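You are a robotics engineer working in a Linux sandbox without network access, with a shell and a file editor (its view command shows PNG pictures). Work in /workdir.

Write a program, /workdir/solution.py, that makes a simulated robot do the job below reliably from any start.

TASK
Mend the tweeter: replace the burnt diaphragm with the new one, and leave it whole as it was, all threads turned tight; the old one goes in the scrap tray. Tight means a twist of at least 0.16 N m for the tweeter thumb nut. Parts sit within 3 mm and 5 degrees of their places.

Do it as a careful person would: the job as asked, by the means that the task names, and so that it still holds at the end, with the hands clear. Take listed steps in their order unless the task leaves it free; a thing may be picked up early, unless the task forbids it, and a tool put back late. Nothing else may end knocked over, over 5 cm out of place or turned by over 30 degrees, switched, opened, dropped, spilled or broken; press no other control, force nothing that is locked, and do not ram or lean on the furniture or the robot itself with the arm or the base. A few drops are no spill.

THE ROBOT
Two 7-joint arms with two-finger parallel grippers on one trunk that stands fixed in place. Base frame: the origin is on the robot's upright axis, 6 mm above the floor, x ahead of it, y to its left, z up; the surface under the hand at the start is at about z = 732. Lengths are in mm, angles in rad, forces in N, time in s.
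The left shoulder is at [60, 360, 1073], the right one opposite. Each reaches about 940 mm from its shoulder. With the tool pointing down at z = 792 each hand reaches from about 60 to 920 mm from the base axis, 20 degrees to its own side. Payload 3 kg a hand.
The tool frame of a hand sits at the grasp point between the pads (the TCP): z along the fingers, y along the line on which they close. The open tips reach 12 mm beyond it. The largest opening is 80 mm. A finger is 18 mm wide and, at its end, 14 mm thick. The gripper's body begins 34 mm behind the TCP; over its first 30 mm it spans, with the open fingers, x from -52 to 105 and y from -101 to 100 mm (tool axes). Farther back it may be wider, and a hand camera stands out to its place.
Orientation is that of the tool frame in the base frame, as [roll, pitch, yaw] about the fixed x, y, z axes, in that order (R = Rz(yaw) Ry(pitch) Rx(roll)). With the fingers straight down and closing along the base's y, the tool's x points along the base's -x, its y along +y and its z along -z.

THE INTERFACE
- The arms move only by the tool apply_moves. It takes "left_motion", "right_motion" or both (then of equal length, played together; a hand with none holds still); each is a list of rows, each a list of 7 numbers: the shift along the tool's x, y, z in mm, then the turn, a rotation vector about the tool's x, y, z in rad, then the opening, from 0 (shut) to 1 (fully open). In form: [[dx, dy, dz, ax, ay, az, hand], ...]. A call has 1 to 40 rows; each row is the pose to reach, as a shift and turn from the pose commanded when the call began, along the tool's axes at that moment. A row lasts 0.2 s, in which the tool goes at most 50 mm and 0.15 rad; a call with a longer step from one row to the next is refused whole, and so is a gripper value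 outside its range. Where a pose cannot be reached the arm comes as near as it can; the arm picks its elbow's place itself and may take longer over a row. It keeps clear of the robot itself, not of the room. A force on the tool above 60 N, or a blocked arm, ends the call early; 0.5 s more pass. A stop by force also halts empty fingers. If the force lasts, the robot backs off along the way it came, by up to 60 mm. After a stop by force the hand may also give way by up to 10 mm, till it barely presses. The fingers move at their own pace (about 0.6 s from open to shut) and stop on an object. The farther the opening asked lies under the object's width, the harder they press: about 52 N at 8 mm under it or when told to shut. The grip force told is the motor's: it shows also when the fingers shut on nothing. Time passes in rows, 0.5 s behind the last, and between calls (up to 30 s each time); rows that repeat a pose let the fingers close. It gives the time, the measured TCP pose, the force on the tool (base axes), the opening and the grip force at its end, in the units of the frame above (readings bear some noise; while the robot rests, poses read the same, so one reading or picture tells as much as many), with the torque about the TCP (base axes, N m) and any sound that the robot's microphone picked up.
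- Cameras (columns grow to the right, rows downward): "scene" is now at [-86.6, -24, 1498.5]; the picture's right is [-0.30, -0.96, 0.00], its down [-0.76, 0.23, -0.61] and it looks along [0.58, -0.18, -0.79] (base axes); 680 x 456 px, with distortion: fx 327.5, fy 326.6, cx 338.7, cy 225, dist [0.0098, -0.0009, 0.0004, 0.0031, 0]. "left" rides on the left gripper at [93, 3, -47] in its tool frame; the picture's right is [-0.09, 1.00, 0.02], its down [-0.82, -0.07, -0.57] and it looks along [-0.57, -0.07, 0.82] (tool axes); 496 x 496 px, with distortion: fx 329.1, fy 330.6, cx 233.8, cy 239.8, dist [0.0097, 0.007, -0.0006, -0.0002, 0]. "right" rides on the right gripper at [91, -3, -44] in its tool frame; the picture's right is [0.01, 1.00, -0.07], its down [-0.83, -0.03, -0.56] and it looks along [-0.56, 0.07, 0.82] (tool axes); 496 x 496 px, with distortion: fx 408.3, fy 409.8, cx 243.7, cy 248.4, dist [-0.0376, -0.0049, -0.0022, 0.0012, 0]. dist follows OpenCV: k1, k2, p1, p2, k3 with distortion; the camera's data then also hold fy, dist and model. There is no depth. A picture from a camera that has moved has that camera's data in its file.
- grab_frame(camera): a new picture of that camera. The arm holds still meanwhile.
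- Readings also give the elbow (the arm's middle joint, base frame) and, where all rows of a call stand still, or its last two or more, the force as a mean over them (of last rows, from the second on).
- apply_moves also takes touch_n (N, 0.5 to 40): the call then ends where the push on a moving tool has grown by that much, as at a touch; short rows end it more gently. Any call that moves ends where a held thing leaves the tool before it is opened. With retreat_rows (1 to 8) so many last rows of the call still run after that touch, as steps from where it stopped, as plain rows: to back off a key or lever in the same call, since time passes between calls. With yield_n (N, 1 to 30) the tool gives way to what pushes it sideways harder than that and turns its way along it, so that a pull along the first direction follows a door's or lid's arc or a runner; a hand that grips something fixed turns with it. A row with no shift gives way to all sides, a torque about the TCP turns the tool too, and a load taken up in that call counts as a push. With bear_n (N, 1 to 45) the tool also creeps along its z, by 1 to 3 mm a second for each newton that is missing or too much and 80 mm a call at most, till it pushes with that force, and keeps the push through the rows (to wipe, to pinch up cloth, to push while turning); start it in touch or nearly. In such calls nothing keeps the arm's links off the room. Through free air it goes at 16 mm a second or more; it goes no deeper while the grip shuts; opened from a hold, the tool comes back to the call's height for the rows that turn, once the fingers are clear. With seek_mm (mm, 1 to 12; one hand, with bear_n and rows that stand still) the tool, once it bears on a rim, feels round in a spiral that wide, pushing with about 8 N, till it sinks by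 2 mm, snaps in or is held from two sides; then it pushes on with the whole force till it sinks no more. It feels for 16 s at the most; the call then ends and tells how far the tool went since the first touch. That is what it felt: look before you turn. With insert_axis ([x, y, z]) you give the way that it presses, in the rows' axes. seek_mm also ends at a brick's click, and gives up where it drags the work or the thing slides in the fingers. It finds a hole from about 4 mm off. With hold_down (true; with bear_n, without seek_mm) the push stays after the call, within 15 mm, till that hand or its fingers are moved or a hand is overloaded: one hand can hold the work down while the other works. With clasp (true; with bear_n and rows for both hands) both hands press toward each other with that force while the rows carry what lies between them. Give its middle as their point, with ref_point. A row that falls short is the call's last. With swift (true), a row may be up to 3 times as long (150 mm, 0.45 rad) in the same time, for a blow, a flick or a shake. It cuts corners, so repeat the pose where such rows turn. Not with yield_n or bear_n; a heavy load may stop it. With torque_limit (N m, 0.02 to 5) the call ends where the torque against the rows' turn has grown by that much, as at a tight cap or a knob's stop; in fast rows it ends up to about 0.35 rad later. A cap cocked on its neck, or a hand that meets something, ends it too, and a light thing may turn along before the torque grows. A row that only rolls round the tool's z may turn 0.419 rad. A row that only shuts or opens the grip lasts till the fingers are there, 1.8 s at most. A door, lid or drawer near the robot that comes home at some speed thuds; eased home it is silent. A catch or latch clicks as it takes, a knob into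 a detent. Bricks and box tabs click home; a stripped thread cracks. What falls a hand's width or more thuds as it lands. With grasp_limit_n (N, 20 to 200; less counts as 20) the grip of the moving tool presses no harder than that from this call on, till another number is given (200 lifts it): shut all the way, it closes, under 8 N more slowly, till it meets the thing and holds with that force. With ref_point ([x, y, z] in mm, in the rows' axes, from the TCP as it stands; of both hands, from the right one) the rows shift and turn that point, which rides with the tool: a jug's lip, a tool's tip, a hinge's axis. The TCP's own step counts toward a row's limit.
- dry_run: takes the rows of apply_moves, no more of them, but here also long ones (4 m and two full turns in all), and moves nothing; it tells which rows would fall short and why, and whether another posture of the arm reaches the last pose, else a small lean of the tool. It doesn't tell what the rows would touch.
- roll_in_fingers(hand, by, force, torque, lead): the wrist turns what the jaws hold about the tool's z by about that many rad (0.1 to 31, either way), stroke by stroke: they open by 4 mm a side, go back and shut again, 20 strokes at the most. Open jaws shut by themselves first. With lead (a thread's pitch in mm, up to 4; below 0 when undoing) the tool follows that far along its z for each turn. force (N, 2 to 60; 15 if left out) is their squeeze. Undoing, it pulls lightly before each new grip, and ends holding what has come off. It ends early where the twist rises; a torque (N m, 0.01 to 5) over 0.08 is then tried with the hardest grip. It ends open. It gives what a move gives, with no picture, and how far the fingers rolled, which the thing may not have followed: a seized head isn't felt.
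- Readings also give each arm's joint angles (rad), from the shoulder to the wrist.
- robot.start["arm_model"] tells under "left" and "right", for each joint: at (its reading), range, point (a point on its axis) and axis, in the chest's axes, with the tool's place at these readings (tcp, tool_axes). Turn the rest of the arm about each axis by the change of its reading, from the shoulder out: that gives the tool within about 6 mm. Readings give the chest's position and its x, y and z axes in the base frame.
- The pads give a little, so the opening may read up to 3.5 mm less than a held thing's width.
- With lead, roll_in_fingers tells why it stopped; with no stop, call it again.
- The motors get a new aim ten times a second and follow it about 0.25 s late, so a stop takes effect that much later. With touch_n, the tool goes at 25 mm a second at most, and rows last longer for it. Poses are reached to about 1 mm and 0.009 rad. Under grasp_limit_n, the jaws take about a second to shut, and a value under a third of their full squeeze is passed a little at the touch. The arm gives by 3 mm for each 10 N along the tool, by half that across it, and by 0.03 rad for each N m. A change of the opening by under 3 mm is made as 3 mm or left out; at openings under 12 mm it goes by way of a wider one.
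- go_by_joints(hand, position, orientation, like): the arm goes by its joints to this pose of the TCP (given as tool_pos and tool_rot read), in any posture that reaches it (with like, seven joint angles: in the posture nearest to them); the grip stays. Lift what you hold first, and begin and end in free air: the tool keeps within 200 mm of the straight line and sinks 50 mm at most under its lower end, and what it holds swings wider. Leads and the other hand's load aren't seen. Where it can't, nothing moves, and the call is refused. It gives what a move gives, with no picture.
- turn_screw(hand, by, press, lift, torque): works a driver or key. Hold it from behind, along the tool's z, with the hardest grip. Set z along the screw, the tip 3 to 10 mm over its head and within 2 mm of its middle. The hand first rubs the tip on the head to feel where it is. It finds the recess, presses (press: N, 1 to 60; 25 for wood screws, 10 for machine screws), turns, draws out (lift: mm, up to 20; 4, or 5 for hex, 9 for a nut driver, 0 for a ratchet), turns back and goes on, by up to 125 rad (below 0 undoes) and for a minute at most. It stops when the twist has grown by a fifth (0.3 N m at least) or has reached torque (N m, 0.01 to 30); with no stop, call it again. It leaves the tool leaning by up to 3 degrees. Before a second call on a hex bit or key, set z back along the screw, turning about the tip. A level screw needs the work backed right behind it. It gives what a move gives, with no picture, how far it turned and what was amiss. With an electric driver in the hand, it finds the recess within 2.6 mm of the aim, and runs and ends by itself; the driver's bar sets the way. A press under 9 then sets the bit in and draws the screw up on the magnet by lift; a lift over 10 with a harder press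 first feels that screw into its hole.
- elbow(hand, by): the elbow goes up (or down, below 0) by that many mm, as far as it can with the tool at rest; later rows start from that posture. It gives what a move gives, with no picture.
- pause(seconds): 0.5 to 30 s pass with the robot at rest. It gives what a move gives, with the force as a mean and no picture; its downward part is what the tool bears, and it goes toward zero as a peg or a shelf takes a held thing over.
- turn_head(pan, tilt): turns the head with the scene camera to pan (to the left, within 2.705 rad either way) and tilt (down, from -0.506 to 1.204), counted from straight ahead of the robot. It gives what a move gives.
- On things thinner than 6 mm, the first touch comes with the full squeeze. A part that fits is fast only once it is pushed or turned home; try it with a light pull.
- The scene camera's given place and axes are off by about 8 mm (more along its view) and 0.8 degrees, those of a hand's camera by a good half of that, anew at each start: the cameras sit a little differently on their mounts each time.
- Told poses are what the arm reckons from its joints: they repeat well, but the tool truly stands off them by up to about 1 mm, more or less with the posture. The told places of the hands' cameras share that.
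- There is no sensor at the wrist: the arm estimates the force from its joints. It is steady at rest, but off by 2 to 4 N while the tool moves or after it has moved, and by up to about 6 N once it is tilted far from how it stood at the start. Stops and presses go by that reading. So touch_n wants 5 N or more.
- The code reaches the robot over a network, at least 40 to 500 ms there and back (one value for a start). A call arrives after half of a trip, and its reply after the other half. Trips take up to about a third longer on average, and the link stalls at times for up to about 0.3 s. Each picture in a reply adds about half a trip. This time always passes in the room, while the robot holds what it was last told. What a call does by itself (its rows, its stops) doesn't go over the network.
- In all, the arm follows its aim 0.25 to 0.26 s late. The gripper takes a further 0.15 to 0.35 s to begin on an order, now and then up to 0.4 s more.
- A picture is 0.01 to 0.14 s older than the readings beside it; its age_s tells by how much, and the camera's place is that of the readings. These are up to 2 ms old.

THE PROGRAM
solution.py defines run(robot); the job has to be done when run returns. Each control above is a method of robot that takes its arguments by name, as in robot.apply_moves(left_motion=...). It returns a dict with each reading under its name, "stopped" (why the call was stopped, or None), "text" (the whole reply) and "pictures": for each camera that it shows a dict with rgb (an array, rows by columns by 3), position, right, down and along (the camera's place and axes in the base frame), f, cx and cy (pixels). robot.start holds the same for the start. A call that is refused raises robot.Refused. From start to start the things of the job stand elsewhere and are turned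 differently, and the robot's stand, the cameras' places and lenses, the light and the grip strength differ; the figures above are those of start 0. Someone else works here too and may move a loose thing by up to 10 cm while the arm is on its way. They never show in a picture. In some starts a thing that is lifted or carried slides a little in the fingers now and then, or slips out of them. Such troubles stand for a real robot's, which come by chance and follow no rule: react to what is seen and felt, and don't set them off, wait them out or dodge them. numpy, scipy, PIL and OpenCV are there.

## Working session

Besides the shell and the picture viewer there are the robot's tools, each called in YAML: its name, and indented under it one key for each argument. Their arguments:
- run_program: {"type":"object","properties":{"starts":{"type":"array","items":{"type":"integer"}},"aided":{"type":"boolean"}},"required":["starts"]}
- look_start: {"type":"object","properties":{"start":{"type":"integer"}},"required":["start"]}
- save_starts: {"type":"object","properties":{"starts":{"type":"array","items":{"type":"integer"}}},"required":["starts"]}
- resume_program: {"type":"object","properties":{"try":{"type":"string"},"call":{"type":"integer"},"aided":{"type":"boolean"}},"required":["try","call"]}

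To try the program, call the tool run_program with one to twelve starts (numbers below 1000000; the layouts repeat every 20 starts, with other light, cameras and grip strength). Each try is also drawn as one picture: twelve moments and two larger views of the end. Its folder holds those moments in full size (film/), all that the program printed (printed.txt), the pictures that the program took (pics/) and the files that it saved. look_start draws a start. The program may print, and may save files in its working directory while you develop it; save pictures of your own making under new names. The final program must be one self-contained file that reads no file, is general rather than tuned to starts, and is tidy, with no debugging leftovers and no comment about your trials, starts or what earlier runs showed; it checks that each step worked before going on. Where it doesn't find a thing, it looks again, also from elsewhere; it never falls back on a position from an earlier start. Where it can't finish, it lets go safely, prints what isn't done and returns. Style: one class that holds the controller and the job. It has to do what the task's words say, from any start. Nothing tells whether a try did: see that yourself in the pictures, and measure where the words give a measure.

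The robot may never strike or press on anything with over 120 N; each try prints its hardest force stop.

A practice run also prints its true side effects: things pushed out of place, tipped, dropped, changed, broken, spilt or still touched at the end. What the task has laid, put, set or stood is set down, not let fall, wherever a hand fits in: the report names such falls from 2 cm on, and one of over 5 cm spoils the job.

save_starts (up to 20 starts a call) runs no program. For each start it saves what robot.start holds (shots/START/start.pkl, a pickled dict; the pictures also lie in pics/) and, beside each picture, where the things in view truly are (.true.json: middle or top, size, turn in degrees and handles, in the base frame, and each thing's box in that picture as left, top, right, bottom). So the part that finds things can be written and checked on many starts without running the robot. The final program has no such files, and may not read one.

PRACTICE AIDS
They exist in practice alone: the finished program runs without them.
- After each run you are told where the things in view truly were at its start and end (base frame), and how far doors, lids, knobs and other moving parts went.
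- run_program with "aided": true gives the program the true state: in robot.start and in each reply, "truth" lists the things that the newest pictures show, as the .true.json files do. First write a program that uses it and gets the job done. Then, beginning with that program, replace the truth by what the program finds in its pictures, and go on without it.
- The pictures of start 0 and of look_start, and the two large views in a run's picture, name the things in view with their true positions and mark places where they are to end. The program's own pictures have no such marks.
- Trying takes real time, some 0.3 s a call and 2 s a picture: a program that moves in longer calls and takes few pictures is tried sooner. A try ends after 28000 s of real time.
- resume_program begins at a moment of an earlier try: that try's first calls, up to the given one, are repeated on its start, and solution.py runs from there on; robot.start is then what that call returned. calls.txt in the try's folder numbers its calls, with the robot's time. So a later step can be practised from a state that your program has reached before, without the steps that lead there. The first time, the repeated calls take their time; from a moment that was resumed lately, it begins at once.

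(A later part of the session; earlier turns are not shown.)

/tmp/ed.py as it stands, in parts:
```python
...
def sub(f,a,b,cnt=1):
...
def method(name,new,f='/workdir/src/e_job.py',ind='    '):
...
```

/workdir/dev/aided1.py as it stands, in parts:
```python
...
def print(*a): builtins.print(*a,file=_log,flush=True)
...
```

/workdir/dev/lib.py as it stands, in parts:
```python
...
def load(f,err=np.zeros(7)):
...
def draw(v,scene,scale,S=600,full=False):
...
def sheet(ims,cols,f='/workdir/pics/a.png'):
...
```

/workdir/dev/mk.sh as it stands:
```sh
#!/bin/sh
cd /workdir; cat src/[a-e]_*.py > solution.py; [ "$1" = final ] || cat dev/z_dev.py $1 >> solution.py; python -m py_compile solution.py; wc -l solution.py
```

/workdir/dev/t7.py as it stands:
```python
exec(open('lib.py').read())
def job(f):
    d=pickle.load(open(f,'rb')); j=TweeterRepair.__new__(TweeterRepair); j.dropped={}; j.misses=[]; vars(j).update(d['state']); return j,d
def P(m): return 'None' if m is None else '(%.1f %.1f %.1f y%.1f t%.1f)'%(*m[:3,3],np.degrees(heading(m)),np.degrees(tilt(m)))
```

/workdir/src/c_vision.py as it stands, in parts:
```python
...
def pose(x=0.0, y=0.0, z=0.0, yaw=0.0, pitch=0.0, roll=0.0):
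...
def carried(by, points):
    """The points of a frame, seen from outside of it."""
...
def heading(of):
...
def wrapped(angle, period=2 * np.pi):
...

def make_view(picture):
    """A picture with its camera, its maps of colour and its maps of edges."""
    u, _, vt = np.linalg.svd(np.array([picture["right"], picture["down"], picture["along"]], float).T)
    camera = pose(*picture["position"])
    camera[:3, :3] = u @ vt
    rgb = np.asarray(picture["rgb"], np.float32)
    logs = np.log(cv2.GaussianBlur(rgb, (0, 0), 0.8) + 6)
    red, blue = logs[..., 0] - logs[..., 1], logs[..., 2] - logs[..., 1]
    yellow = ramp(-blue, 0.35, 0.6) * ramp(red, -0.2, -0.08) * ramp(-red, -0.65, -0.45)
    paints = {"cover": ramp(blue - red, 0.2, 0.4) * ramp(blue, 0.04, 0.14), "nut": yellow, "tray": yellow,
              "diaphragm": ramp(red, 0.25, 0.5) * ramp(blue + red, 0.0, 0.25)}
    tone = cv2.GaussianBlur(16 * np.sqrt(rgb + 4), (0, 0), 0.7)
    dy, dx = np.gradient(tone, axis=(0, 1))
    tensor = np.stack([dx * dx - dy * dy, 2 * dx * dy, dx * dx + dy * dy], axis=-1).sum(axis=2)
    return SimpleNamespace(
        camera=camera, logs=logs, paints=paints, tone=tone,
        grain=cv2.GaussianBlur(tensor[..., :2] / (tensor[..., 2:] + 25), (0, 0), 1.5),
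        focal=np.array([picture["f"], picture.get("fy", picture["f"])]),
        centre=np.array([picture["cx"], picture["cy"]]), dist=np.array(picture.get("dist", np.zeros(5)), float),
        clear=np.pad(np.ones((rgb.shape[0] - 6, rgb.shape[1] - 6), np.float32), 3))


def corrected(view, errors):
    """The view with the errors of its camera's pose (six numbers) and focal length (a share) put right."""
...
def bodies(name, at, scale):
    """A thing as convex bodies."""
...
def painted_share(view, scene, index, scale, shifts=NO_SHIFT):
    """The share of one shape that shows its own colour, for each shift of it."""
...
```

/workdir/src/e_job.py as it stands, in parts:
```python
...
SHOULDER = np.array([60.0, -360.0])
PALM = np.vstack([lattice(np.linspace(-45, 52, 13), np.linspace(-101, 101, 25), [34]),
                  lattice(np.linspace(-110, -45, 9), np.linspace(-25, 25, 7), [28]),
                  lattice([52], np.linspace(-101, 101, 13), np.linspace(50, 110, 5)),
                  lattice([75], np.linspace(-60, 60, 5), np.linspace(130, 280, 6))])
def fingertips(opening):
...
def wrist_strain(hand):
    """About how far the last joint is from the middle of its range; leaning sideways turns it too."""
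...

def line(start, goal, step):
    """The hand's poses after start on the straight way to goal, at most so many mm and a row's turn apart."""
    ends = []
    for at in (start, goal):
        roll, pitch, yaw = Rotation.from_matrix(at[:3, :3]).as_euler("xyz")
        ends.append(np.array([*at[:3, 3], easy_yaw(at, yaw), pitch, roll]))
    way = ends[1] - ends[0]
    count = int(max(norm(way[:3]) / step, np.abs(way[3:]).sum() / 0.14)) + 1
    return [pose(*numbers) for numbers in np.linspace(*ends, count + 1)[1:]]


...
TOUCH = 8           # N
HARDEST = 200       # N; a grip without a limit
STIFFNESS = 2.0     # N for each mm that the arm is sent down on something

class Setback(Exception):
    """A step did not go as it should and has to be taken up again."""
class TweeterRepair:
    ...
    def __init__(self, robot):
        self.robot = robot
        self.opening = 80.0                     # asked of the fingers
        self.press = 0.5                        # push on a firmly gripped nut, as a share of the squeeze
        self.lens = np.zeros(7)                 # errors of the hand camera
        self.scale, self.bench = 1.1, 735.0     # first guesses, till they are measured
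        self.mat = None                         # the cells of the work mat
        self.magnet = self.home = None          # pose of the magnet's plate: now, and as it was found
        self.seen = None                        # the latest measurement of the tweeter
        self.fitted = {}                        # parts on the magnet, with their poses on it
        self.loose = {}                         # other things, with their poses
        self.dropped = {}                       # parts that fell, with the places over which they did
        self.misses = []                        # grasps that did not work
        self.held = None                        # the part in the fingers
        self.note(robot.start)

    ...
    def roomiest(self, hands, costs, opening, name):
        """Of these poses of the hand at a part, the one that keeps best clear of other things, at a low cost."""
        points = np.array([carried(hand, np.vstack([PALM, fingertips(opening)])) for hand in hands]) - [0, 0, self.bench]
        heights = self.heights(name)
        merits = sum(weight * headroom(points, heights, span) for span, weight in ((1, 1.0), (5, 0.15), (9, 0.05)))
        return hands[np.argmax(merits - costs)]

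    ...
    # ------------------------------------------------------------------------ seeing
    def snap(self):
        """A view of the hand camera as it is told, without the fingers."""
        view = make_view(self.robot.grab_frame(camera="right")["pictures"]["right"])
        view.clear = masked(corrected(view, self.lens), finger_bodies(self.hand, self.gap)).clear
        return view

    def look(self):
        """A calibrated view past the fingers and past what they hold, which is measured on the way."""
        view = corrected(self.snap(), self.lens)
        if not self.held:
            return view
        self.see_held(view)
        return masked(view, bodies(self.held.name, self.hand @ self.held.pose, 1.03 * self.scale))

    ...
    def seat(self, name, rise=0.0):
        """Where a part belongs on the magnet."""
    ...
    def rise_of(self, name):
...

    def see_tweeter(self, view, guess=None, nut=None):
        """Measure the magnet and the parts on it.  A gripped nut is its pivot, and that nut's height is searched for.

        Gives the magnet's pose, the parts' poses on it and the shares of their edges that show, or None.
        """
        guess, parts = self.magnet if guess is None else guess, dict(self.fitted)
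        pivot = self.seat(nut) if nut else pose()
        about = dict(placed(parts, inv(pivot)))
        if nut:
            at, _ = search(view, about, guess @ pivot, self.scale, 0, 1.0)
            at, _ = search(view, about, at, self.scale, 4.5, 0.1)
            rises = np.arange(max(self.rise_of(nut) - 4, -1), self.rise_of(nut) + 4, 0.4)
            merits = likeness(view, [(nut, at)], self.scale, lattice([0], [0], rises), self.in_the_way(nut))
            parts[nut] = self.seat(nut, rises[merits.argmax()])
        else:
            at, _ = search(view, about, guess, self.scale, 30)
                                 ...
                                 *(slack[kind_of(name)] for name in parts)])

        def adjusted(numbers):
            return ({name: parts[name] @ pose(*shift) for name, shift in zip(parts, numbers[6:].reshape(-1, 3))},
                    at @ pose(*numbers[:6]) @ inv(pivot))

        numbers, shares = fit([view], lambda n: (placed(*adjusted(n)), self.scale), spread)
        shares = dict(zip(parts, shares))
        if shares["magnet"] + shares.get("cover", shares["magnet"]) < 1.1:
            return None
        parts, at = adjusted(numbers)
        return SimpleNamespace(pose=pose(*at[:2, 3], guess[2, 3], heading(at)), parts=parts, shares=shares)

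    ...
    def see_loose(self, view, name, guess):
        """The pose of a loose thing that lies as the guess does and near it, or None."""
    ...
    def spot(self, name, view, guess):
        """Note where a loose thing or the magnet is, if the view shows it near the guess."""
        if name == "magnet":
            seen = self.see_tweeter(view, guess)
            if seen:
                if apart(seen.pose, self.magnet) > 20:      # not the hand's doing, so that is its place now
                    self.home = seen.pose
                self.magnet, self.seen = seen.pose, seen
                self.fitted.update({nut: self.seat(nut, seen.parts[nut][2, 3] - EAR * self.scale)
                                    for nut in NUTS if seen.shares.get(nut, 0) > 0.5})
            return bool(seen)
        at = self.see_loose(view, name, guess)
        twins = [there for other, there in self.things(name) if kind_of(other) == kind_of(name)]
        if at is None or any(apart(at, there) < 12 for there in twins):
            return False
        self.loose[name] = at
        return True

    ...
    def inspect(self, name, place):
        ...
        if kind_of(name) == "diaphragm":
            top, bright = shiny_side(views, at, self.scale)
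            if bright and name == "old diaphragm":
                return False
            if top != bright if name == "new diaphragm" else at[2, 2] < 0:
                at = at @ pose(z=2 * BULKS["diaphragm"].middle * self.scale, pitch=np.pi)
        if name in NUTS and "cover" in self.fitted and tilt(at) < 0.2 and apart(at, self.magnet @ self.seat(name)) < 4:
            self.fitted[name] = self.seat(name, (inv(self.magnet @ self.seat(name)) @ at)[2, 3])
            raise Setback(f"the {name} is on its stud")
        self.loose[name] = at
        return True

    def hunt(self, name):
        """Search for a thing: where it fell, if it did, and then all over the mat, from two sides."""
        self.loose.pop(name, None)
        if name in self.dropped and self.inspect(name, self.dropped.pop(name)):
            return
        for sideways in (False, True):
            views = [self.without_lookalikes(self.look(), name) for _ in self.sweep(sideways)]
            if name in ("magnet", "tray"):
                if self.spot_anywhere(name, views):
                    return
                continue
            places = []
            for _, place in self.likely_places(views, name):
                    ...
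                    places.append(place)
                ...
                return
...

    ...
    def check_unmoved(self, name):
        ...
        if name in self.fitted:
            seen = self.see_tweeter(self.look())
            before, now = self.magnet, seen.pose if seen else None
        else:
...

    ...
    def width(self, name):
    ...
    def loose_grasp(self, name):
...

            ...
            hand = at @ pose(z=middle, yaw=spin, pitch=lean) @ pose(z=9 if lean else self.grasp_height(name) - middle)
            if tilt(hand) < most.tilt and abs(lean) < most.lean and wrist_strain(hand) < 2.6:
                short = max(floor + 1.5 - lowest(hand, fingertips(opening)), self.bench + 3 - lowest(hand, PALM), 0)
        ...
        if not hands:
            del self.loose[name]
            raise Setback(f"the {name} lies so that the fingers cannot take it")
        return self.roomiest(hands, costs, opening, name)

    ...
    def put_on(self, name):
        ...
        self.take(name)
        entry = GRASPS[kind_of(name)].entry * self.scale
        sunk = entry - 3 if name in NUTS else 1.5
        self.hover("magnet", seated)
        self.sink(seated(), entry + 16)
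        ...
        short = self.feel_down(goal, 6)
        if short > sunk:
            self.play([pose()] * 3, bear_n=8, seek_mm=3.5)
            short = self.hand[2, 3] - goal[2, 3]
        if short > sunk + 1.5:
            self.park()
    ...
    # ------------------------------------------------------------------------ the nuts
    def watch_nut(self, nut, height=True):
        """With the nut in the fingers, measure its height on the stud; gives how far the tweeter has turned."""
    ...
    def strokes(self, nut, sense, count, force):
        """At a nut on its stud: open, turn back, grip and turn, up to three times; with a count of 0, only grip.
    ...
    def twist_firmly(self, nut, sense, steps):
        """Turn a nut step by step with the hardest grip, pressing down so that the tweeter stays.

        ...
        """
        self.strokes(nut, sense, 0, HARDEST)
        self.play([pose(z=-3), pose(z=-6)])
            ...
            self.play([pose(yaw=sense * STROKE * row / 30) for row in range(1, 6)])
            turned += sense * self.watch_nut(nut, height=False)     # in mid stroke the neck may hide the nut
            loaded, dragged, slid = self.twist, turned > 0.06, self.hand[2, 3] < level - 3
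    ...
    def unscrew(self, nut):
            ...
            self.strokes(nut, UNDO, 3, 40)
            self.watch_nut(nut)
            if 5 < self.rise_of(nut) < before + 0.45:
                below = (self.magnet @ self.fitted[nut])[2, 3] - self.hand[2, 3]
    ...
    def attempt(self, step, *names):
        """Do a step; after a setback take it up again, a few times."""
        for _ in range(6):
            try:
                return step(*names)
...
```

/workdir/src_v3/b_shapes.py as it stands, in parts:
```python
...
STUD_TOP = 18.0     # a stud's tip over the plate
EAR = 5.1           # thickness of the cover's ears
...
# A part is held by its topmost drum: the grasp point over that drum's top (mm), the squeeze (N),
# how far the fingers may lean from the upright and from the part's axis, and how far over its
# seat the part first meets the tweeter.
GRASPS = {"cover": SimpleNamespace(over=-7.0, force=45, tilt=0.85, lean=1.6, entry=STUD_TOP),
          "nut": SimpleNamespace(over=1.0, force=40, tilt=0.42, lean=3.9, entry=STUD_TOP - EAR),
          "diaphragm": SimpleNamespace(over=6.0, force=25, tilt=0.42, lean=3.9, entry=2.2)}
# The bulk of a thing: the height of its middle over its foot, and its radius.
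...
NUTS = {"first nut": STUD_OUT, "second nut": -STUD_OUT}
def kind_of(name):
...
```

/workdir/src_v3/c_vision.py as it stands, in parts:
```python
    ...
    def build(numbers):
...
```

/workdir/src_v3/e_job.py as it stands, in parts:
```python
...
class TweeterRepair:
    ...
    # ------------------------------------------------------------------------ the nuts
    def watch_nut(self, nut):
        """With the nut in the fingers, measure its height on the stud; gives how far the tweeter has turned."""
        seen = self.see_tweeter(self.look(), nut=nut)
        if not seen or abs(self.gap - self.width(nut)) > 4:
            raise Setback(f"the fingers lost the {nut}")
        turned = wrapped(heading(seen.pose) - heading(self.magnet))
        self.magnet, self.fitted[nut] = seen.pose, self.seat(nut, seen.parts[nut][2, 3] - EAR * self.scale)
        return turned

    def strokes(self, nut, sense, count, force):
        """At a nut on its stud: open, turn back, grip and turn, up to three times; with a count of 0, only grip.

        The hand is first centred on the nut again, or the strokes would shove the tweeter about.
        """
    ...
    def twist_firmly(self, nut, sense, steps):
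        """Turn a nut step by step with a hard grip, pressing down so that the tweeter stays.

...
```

```bash
cd /workdir/dev && python - <<'E'
exec(open('ed.py').read())
sub(V,'''def make_view(picture):
    """A picture with its camera, its maps of colour and its maps of edges."""''','''def make_view(picture, zoom=1.0):
    """A picture with its camera, its maps of colour and its maps of edges."""''')
sub(V,'''    rgb = np.asarray(picture["rgb"], np.float32)
''','''    rgb = cv2.resize(np.asarray(picture["rgb"], np.float32), None, fx=zoom, fy=zoom, interpolation=cv2.INTER_AREA)
''')
sub(V,'''        focal=np.array([picture["f"], picture.get("fy", picture["f"])]),
        centre=np.array([picture["cx"], picture["cy"]]), dist=np.array(picture.get("dist", np.zeros(5)), float),
''','''        focal=zoom * np.array([picture["f"], picture.get("fy", picture["f"])]),
        centre=zoom * np.array([picture["cx"] + 0.5, picture["cy"] + 0.5]) - 0.5,
        dist=np.array(picture.get("dist", np.zeros(5)), float),
''')
sub(J,"    def snap(self):","    def snap(self, zoom=1.0):")
sub(J,'''["pictures"]["right"])
''','''["pictures"]["right"], zoom)
''')
sub(J,"    def look(self):","    def look(self, zoom=1.0):")
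sub(J,"corrected(self.snap(), self.lens)","corrected(self.snap(zoom), self.lens)")
sub(J,'''    def see_tweeter(self, view, guess=None, nut=None):''','''    def see_tweeter(self, view, guess, least=0.4, nut=None):''')
sub(J,'''the shares of their edges that show, or None.
        """
        guess, parts = self.magnet if guess is None else guess, dict(self.fitted)
        pivot = self.seat(nut) if nut else pose()
''','''the shares of their edges that show;
        or None where less than the least share does.
        """
        parts, pivot = dict(self.fitted), self.seat(nut) if nut else pose()
''')
sub(J,'''shares["magnet"]) < 1.1:''','''shares["magnet"]) < 2 * least:''')
sub(J,"seen = self.see_tweeter(view, guess)","seen = self.see_tweeter(view, guess, 0.55)")
sub(J,"seen = self.see_tweeter(self.look())","seen = self.see_tweeter(self.look(), self.magnet)")
method('watch_nut','''
    def watch_nut(self, nut):
        """With the nut in the fingers, measure its height on the stud; gives how far the tweeter has turned."""
        before, seen = self.magnet, self.see_tweeter(self.look(0.5), self.magnet, nut=nut)
        if not seen or abs(self.gap - self.width(nut)) > 4:
            raise Setback(f"the fingers lost the {nut}")
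        if seen.shares[nut] > 0.75:
            self.magnet, self.fitted[nut] = seen.pose, self.seat(nut, seen.parts[nut][2, 3] - EAR * self.scale)
        else:       # the cover's neck hides it, but the hand tells where it is
            x, y = (self.hand - seen.pose)[:2, 3] * NUTS[nut]
            self.magnet = pose(*seen.pose[:3, 3], np.arctan2(y, x))
        return wrapped(heading(self.magnet) - heading(before))
''')
sub(J,"self.watch_nut(nut, height=False)     # in mid stroke the neck may hide the nut","self.watch_nut(nut)")
sub(J,"HARDEST = 200       # N; a grip without a limit\n","")
sub(J,"self.strokes(nut, sense, 0, HARDEST)","self.strokes(nut, sense, 0, 50)")
sub(J,"step by step with the hardest grip","step by step with a hard grip")
E
python - <<'E'
import pickle,numpy as np
R=pickle.load(open('/workdir/dev/close.pkl','rb'))
A=np.array([r[2][1] for r in R]); runs=np.array([r[0].split('/')[2] for r in R]); end=np.array([r[1]=='end' for r in R])
for u in set(runs): A[runs==u,4]-=np.median(A[(runs==u)&(A[:,3]>.9),4])
for lo,hi in ((0,.5),(.5,.75),(.75,.85),(.85,.95),(.95,1.1)):
    m=(A[:,3]>=lo)&(A[:,3]<hi); print(lo,m.sum(),end[m].sum(),np.round(np.percentile(A[m,4],[0,50,100]),1),A[m,2].max().round(1))
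E
```

```text
0 6 0 [-1.2 -0.2  1.7] 4.7
0.5 5 0 [-1.2  1.1  4.1] 4.7
0.75 1 0 [0.5 0.5 0.5] 0.1
0.85 19 11 [-0.9  0.1  1.1] 1.0
0.95 208 71 [-0.8 -0.   1.1] 1.2
```

```bash
cd /workdir/dev && python - <<'E'
import glob,re,numpy as np
np.set_printoptions(precision=1, suppress=True, linewidth=200)
R={}
for d in sorted(glob.glob('../runs/*/log.txt')):
    if int(d.split('/')[2][:3])<13: continue
    cur=None; sd=False
    for l in open(d):
        m=re.match(r'== put_on \[(.*?)\]',l)
        if m: cur=m[1].split()[-1]
        if l.startswith('== set_down'): sd=True
        m=re.match(r'  > feel_down .*-> (\S+)',l)
        if m:
            R.setdefault('set' if sd else cur,[]).append(float(m[1])); sd=False
for k,v in R.items(): print(k,len(v),np.percentile(v,[0,5,25,50,75,95,100]),np.sort(v)[-6:])
E
grep -h -A8 "feel_down" ../runs/025*/log.txt | grep "RISE" | awk '{printf "%s ",$NF}'
```

```text
set 196 [-7.9 -1.8 -0.9 -0.4  0.1  1.   3.4] [1.4 1.6 1.6 2.  2.5 3.4]
diaphragm 41 [-1.3 -0.7 -0.   0.4  0.8  2.6  3.6] [1.5 1.7 1.7 2.6 2.7 3.6]
cover 43 [-0.6 -0.3  0.1  0.4  0.9  1.4  2.5] [1.1 1.2 1.4 1.4 1.7 2.5]
nut 85 [ 4.4  5.6  6.4  7.   7.5  8.4 12.1] [ 8.4  8.4  9.2  9.3  9.3 12.1]
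7.15 6.49 5.73 6.37 6.51 6.26 7.16 6.93 6.46 5.76 6.31 5.28 7.28 6.35 6.54 6.13 5.66 5.68 
```

```bash
cd /workdir/dev && python - <<'E'
exec(open('ed.py').read())
sub(J,'''        if seen.shares[nut] > 0.75:
            self.magnet, self.fitted[nut] = seen.pose, self.seat(nut, seen.parts[nut][2, 3] - EAR * self.scale)
        else:       # the cover's neck hides it, but the hand tells where it is
            x, y = (self.hand - seen.pose)[:2, 3] * NUTS[nut]
            self.magnet = pose(*seen.pose[:3, 3], np.arctan2(y, x))
''','''        if seen.shares[nut] > 0.5:
            self.fitted[nut] = self.seat(nut, seen.parts[nut][2, 3] - EAR * self.scale)
        x, y = (self.hand - seen.pose)[:2, 3] * NUTS[nut]       # where the neck hides the nut, the hand tells its place
        self.magnet = seen.pose if seen.shares[nut] > 0.8 else pose(*seen.pose[:3, 3], np.arctan2(y, x))
''')
sub(J,"if 5 < self.rise_of(nut) < before + 0.45:","if 4 < self.rise_of(nut) < before + 0.45:")
sub(B,'''and how far over its
# seat the part first meets the tweeter.''','''and how far over its
# seat the part first meets the tweeter and may come to rest.''')
sub(B,"entry=STUD_TOP),","entry=STUD_TOP, rest=3.0),")
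sub(B,"entry=STUD_TOP - EAR),","entry=STUD_TOP - EAR, rest=9.0),")
sub(B,"entry=2.2)}","entry=2.2, rest=1.6)}")
sub(J,'''        entry = GRASPS[kind_of(name)].entry * self.scale
        sunk = entry - 3 if name in NUTS else 1.5
''','''        entry, rest = GRASPS[kind_of(name)].entry * self.scale, GRASPS[kind_of(name)].rest * self.scale
''')
sub(J,"if short > sunk:","if short > rest:")
sub(J,"if short > sunk + 1.5:","if short > rest + 1.5:")
sub(J,'''def line(start''','''def in_reach(hand):
    x, y, z = carried(inv(hand @ pose(z=210)), [*SHOULDER, 1073])
    return np.hypot(np.hypot(x, y) - 88, z) < 708 and wrist_strain(hand) < 2.6


def line(start''')
sub(J,"abs(lean) < most.lean and wrist_strain(hand) < 2.6:","abs(lean) < most.lean and in_reach(hand):")
sub(J,'''        for _ in range(6):
            try:''','''        for _ in range(10):
            try:''')
E
cat > t22.py <<'E'
exec(open('t7.py').read())
_fit=fit; last={}
def fit(views,build,*a,**k):
    n,s=_fit(views,build,*a,**k); last['s']=s; last['scene']=build(n); return n,s
ims=[]
for n in sys.argv[3:]:
    f='../runs/%s/x_%03d.pkl'%(sys.argv[1],int(n)); name=sys.argv[2]
    j,d=job(f); v=load(f,j.lens)
    r=j.see_loose(v,name,j.loose[name])
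    print(n,P(j.loose[name]),P(last['scene'][0][0][1]),last['s'],painted_share(v,last['scene'][0],0,j.scale),j.bench,[(x['centre'],x['tilt']) for x in d['truth']['tweeter thumb nut']])
    ims.append(draw(v,*last['scene'],S=400))
sheet(ims,len(ims))
E
python t22.py 025_start117 "second nut" 434 489
```

```text
434 (747.2 -254.0 762.1 y-59.8 t178.7) (748.0 -248.6 762.1 y-59.8 t178.7) [0.82] [0.94] 735.7655619708888 [([749.0, -255.0, 749.0], 180), ([743.0, -148.0, 788.0], 0)]
489 (691.8 -272.6 739.5 y46.3 t78.0) (689.3 -269.4 739.5 y46.3 t78.0) [0.63] [0.96] 735.7655619708888 [([703.0, -284.0, 744.0], 79), ([743.0, -148.0, 788.0], 0)]
```

View /workdir/pics/a.png

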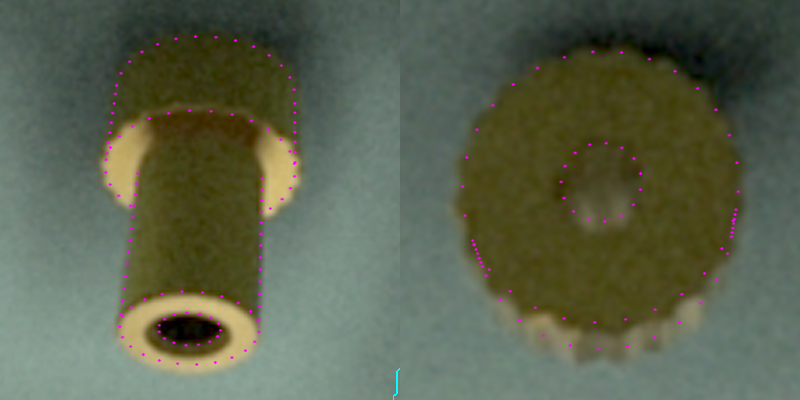

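```bash
cd /workdir/dev && python - <<'E'
exec(open('ed.py').read())
sub(J,'''            raise Setback(f"the {name} is on its stud")
        self.loose[name] = at
''','''            raise Setback(f"the {name} is on its stud")
        self.loose[name] = pose(z=max(self.bench - np.vstack(bodies(name, at, self.scale))[:, 2].min(), 0)) @ at
''')
sub(J,'''            self.loose.pop(name, None)
            raise Setback(f"the {name} is no longer where it was")''','''            self.lose(name)
            raise Setback(f"the {name} is no longer where it was")''')
sub(J,'''                self.loose.pop(name, None)
                raise Setback(f"the fingers met''','''                self.lose(name)
                raise Setback(f"the fingers met''')
sub(J,'''            self.loose.pop(name, None)
            raise Setback(f"the fingers did not get''','''            self.lose(name)
            raise Setback(f"the fingers did not get''')
sub(J,'''            del self.loose[name]
            raise Setback(f"the {name} lies so''','''            self.lose(name)
            raise Setback(f"the {name} lies so''')
sub(J,'''    def hunt(self, name):
        """Search for a thing: where it fell, if it did, and then''','''    def lose(self, name):
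        if name in self.loose:
            self.lost[name] = self.loose.pop(name)[:2, 3]

    def hunt(self, name):
        """Search for a thing: where it was lost, if that is known, and then''')
sub(J,"self.dropped = {}                       # parts that fell, with the places over which they did","self.lost = {}                          # parts that fell or were moved, with their last places")
sub(J,"self.dropped","self.lost",2)
sub(J,'''        points = np.array([carried(hand, np.vstack([PALM, fingertips(opening)])) for hand in hands]) - [0, 0, self.bench]
        heights = self.heights(name)
''','''        hull, heights = np.vstack([PALM, fingertips(opening)]), self.heights(name)
        points = np.array([carried(hand, hull) for hand in hands]) - [0, 0, self.bench]
''')
E
grep -n "dropped" *.py | cut -c1-160; sed -i 's/j.dropped={}/j.lost={}/' t7.py; grep -n "self.lost" ../src/e_job.py; ./mk.sh; python lint.py | grep -v "unused local"; cat res.py
```

```text
t7.py:3:    d=pickle.load(open(f,'rb')); j=TweeterRepair.__new__(TweeterRepair); j.dropped={}; j.misses=[]; vars(j).update(d['state']); return j,d
x3.py:2:    self.clear_left_hand(); self.press=10; self.misses=[]; self.held=None; self.opening=0; self.dropped={'old diaphragm':self.hand[:2,3]}; self.loose.po
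84:        self.lost = {}                          # parts that fell or were moved, with their last places
98:            self.lost[name] = self.hand[:2, 3]
452:            self.lost[name] = self.loose.pop(name)[:2, 3]
457:        if name in self.lost and self.inspect(name, self.lost.pop(name)):
549:            self.lost[name] = self.magnet[:2, 3]
650:        if name in self.lost:
1439 solution.py
unused globals {'run'}
unknown self. set() unused methods {'run', '__init__'}
long []
# res.py RUN CALL NSTEPS [extra]: dev/x_res.py restores the state of the last picture up to CALL and skips NSTEPS steps
import sys,glob,pickle,base64,zlib
r,c,k=sys.argv[1],int(sys.argv[2]),int(sys.argv[3])
fs=sorted(glob.glob('/workdir/runs/%s/x_*.pkl'%r)); f=[f for f in fs if int(f.split('x_')[-1][:-4])>c][0] if len(sys.argv)<6 else '/workdir/runs/%s/x_%03d.pkl'%(r,int(sys.argv[5]))
st=pickle.load(open(f,'rb'))['state']; print(f,list(st['fitted']),list(st['loose']),st['held'] and st['held'].name)
open('/workdir/dev/x_res.py','w').write('''
import base64 as _b,zlib as _z
_ST=_pk.loads(_z.decompress(_b.b64decode(%r)))
_at=TweeterRepair.attempt; _cnt=[0]
def _att(self,*a):
    _cnt[0]+=1
    if _cnt[0]>%d: return _at(self,*a)
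TweeterRepair.attempt=_att
def _clh(self):
    vars(self).update(_ST); h=self.held; self.held=None; self.note(self.robot.start); self.held=h; self.opening=0 if h else self.gap; self.robot.n=%d
TweeterRepair.clear_left_hand=_clh
'''%(base64.b64encode(zlib.compress(pickle.dumps(st))),k,c)+(open(sys.argv[4]).read() if len(sys.argv)>4 and sys.argv[4]!='-' else ''))
```

```bash
cd /workdir/dev && python res.py 025_start99 284 8 && ./mk.sh dev/x_res.py
```

```text
/workdir/runs/025_start99/x_288.pkl ['magnet', 'new diaphragm', 'cover'] ['tray', 'second nut', 'old diaphragm'] None
1450 solution.py
```

resume_program:
  try: "025_start99"
  call: 284
  aided: true

```text
start 99: the program ran to its end; ended at 840 s after 222 calls; force stops 0; side effects: none; picture: runs/026_start99/film.png
truly, at the start (base frame, mm): horn tweeter magnet middle [663.0, 71.0, 768.0], turned -122.0 degrees; throat cover middle [663.0, 71.0, 799.0], turned -122.0 degrees; new diaphragm middle [674.0, -86.0, 748.0], turned -134.0 degrees; tweeter thumb nut middle [686.0, 108.0, 798.0], turned -75.0 degrees; tweeter thumb nut middle [639.0, 33.0, 797.0], turned -122.0 degrees; scrap top [511.0, -49.0, 745.0], turned 18.0 degrees; yellow plug middle [550.0, 320.0, 747.0], turned -127.0 degrees; yellow plug middle [547.0, 265.0, 747.0], turned -115.0 degrees; green plug middle [607.0, 378.0, 747.0], turned -78.0 degrees; green patch lead middle [505.0, 380.0, 744.0]; yellow patch lead middle [466.0, 331.0, 745.0]; green plug middle [579.0, 434.0, 747.0], turned -76.0 degrees; level meter middle [730.0, 299.0, 766.0], turned -113.0 degrees; dummy load middle [679.0, 493.0, 766.0], turned -84.0 degrees; orange plug middle [544.0, 534.0, 748.0], turned -59.0 degrees; scrap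 tray middle [511.0, -49.0, 752.0], turned 18.0 degrees
truly, at the end (base frame, mm): horn tweeter magnet middle [663.0, 71.0, 768.0], turned -122.0 degrees; throat cover middle [664.0, 71.0, 799.0], turned -122.0 degrees; tweeter thumb nut middle [731.0, 168.0, 750.0], turned -179.0 degrees; tweeter thumb nut middle [584.0, -168.0, 755.0], turned -91.0 degrees; burnt diaphragm middle [508.0, -57.0, 753.0], turned -122.0 degrees; scrap top [511.0, -49.0, 745.0], turned 18.0 degrees; level meter middle [730.0, 299.0, 766.0], turned -113.0 degrees; leaflet middle [915.0, 2.0, 865.0], turned -94.0 degrees; yellow plug middle [547.0, 265.0, 747.0], turned -115.0 degrees; yellow plug middle [550.0, 320.0, 747.0], turned -127.0 degrees; green plug middle [607.0, 378.0, 747.0], turned -78.0 degrees; scrap tray middle [511.0, -49.0, 752.0], turned 18.0 degrees; yellow patch lead middle [466.0, 331.0, 745.0]; green patch lead middle [505.0, 380.0, 744.0]; green plug middle [579.0, 434.0, 747.0], turned -76.0 degrees; dummy load middle [679.0, 493.0, 766.0], turned -84.0 degrees
Gave up, as the first nut is no longer where it was. Not done: screw the first nut tight, screw the second nut tight, check the tweeter.
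```

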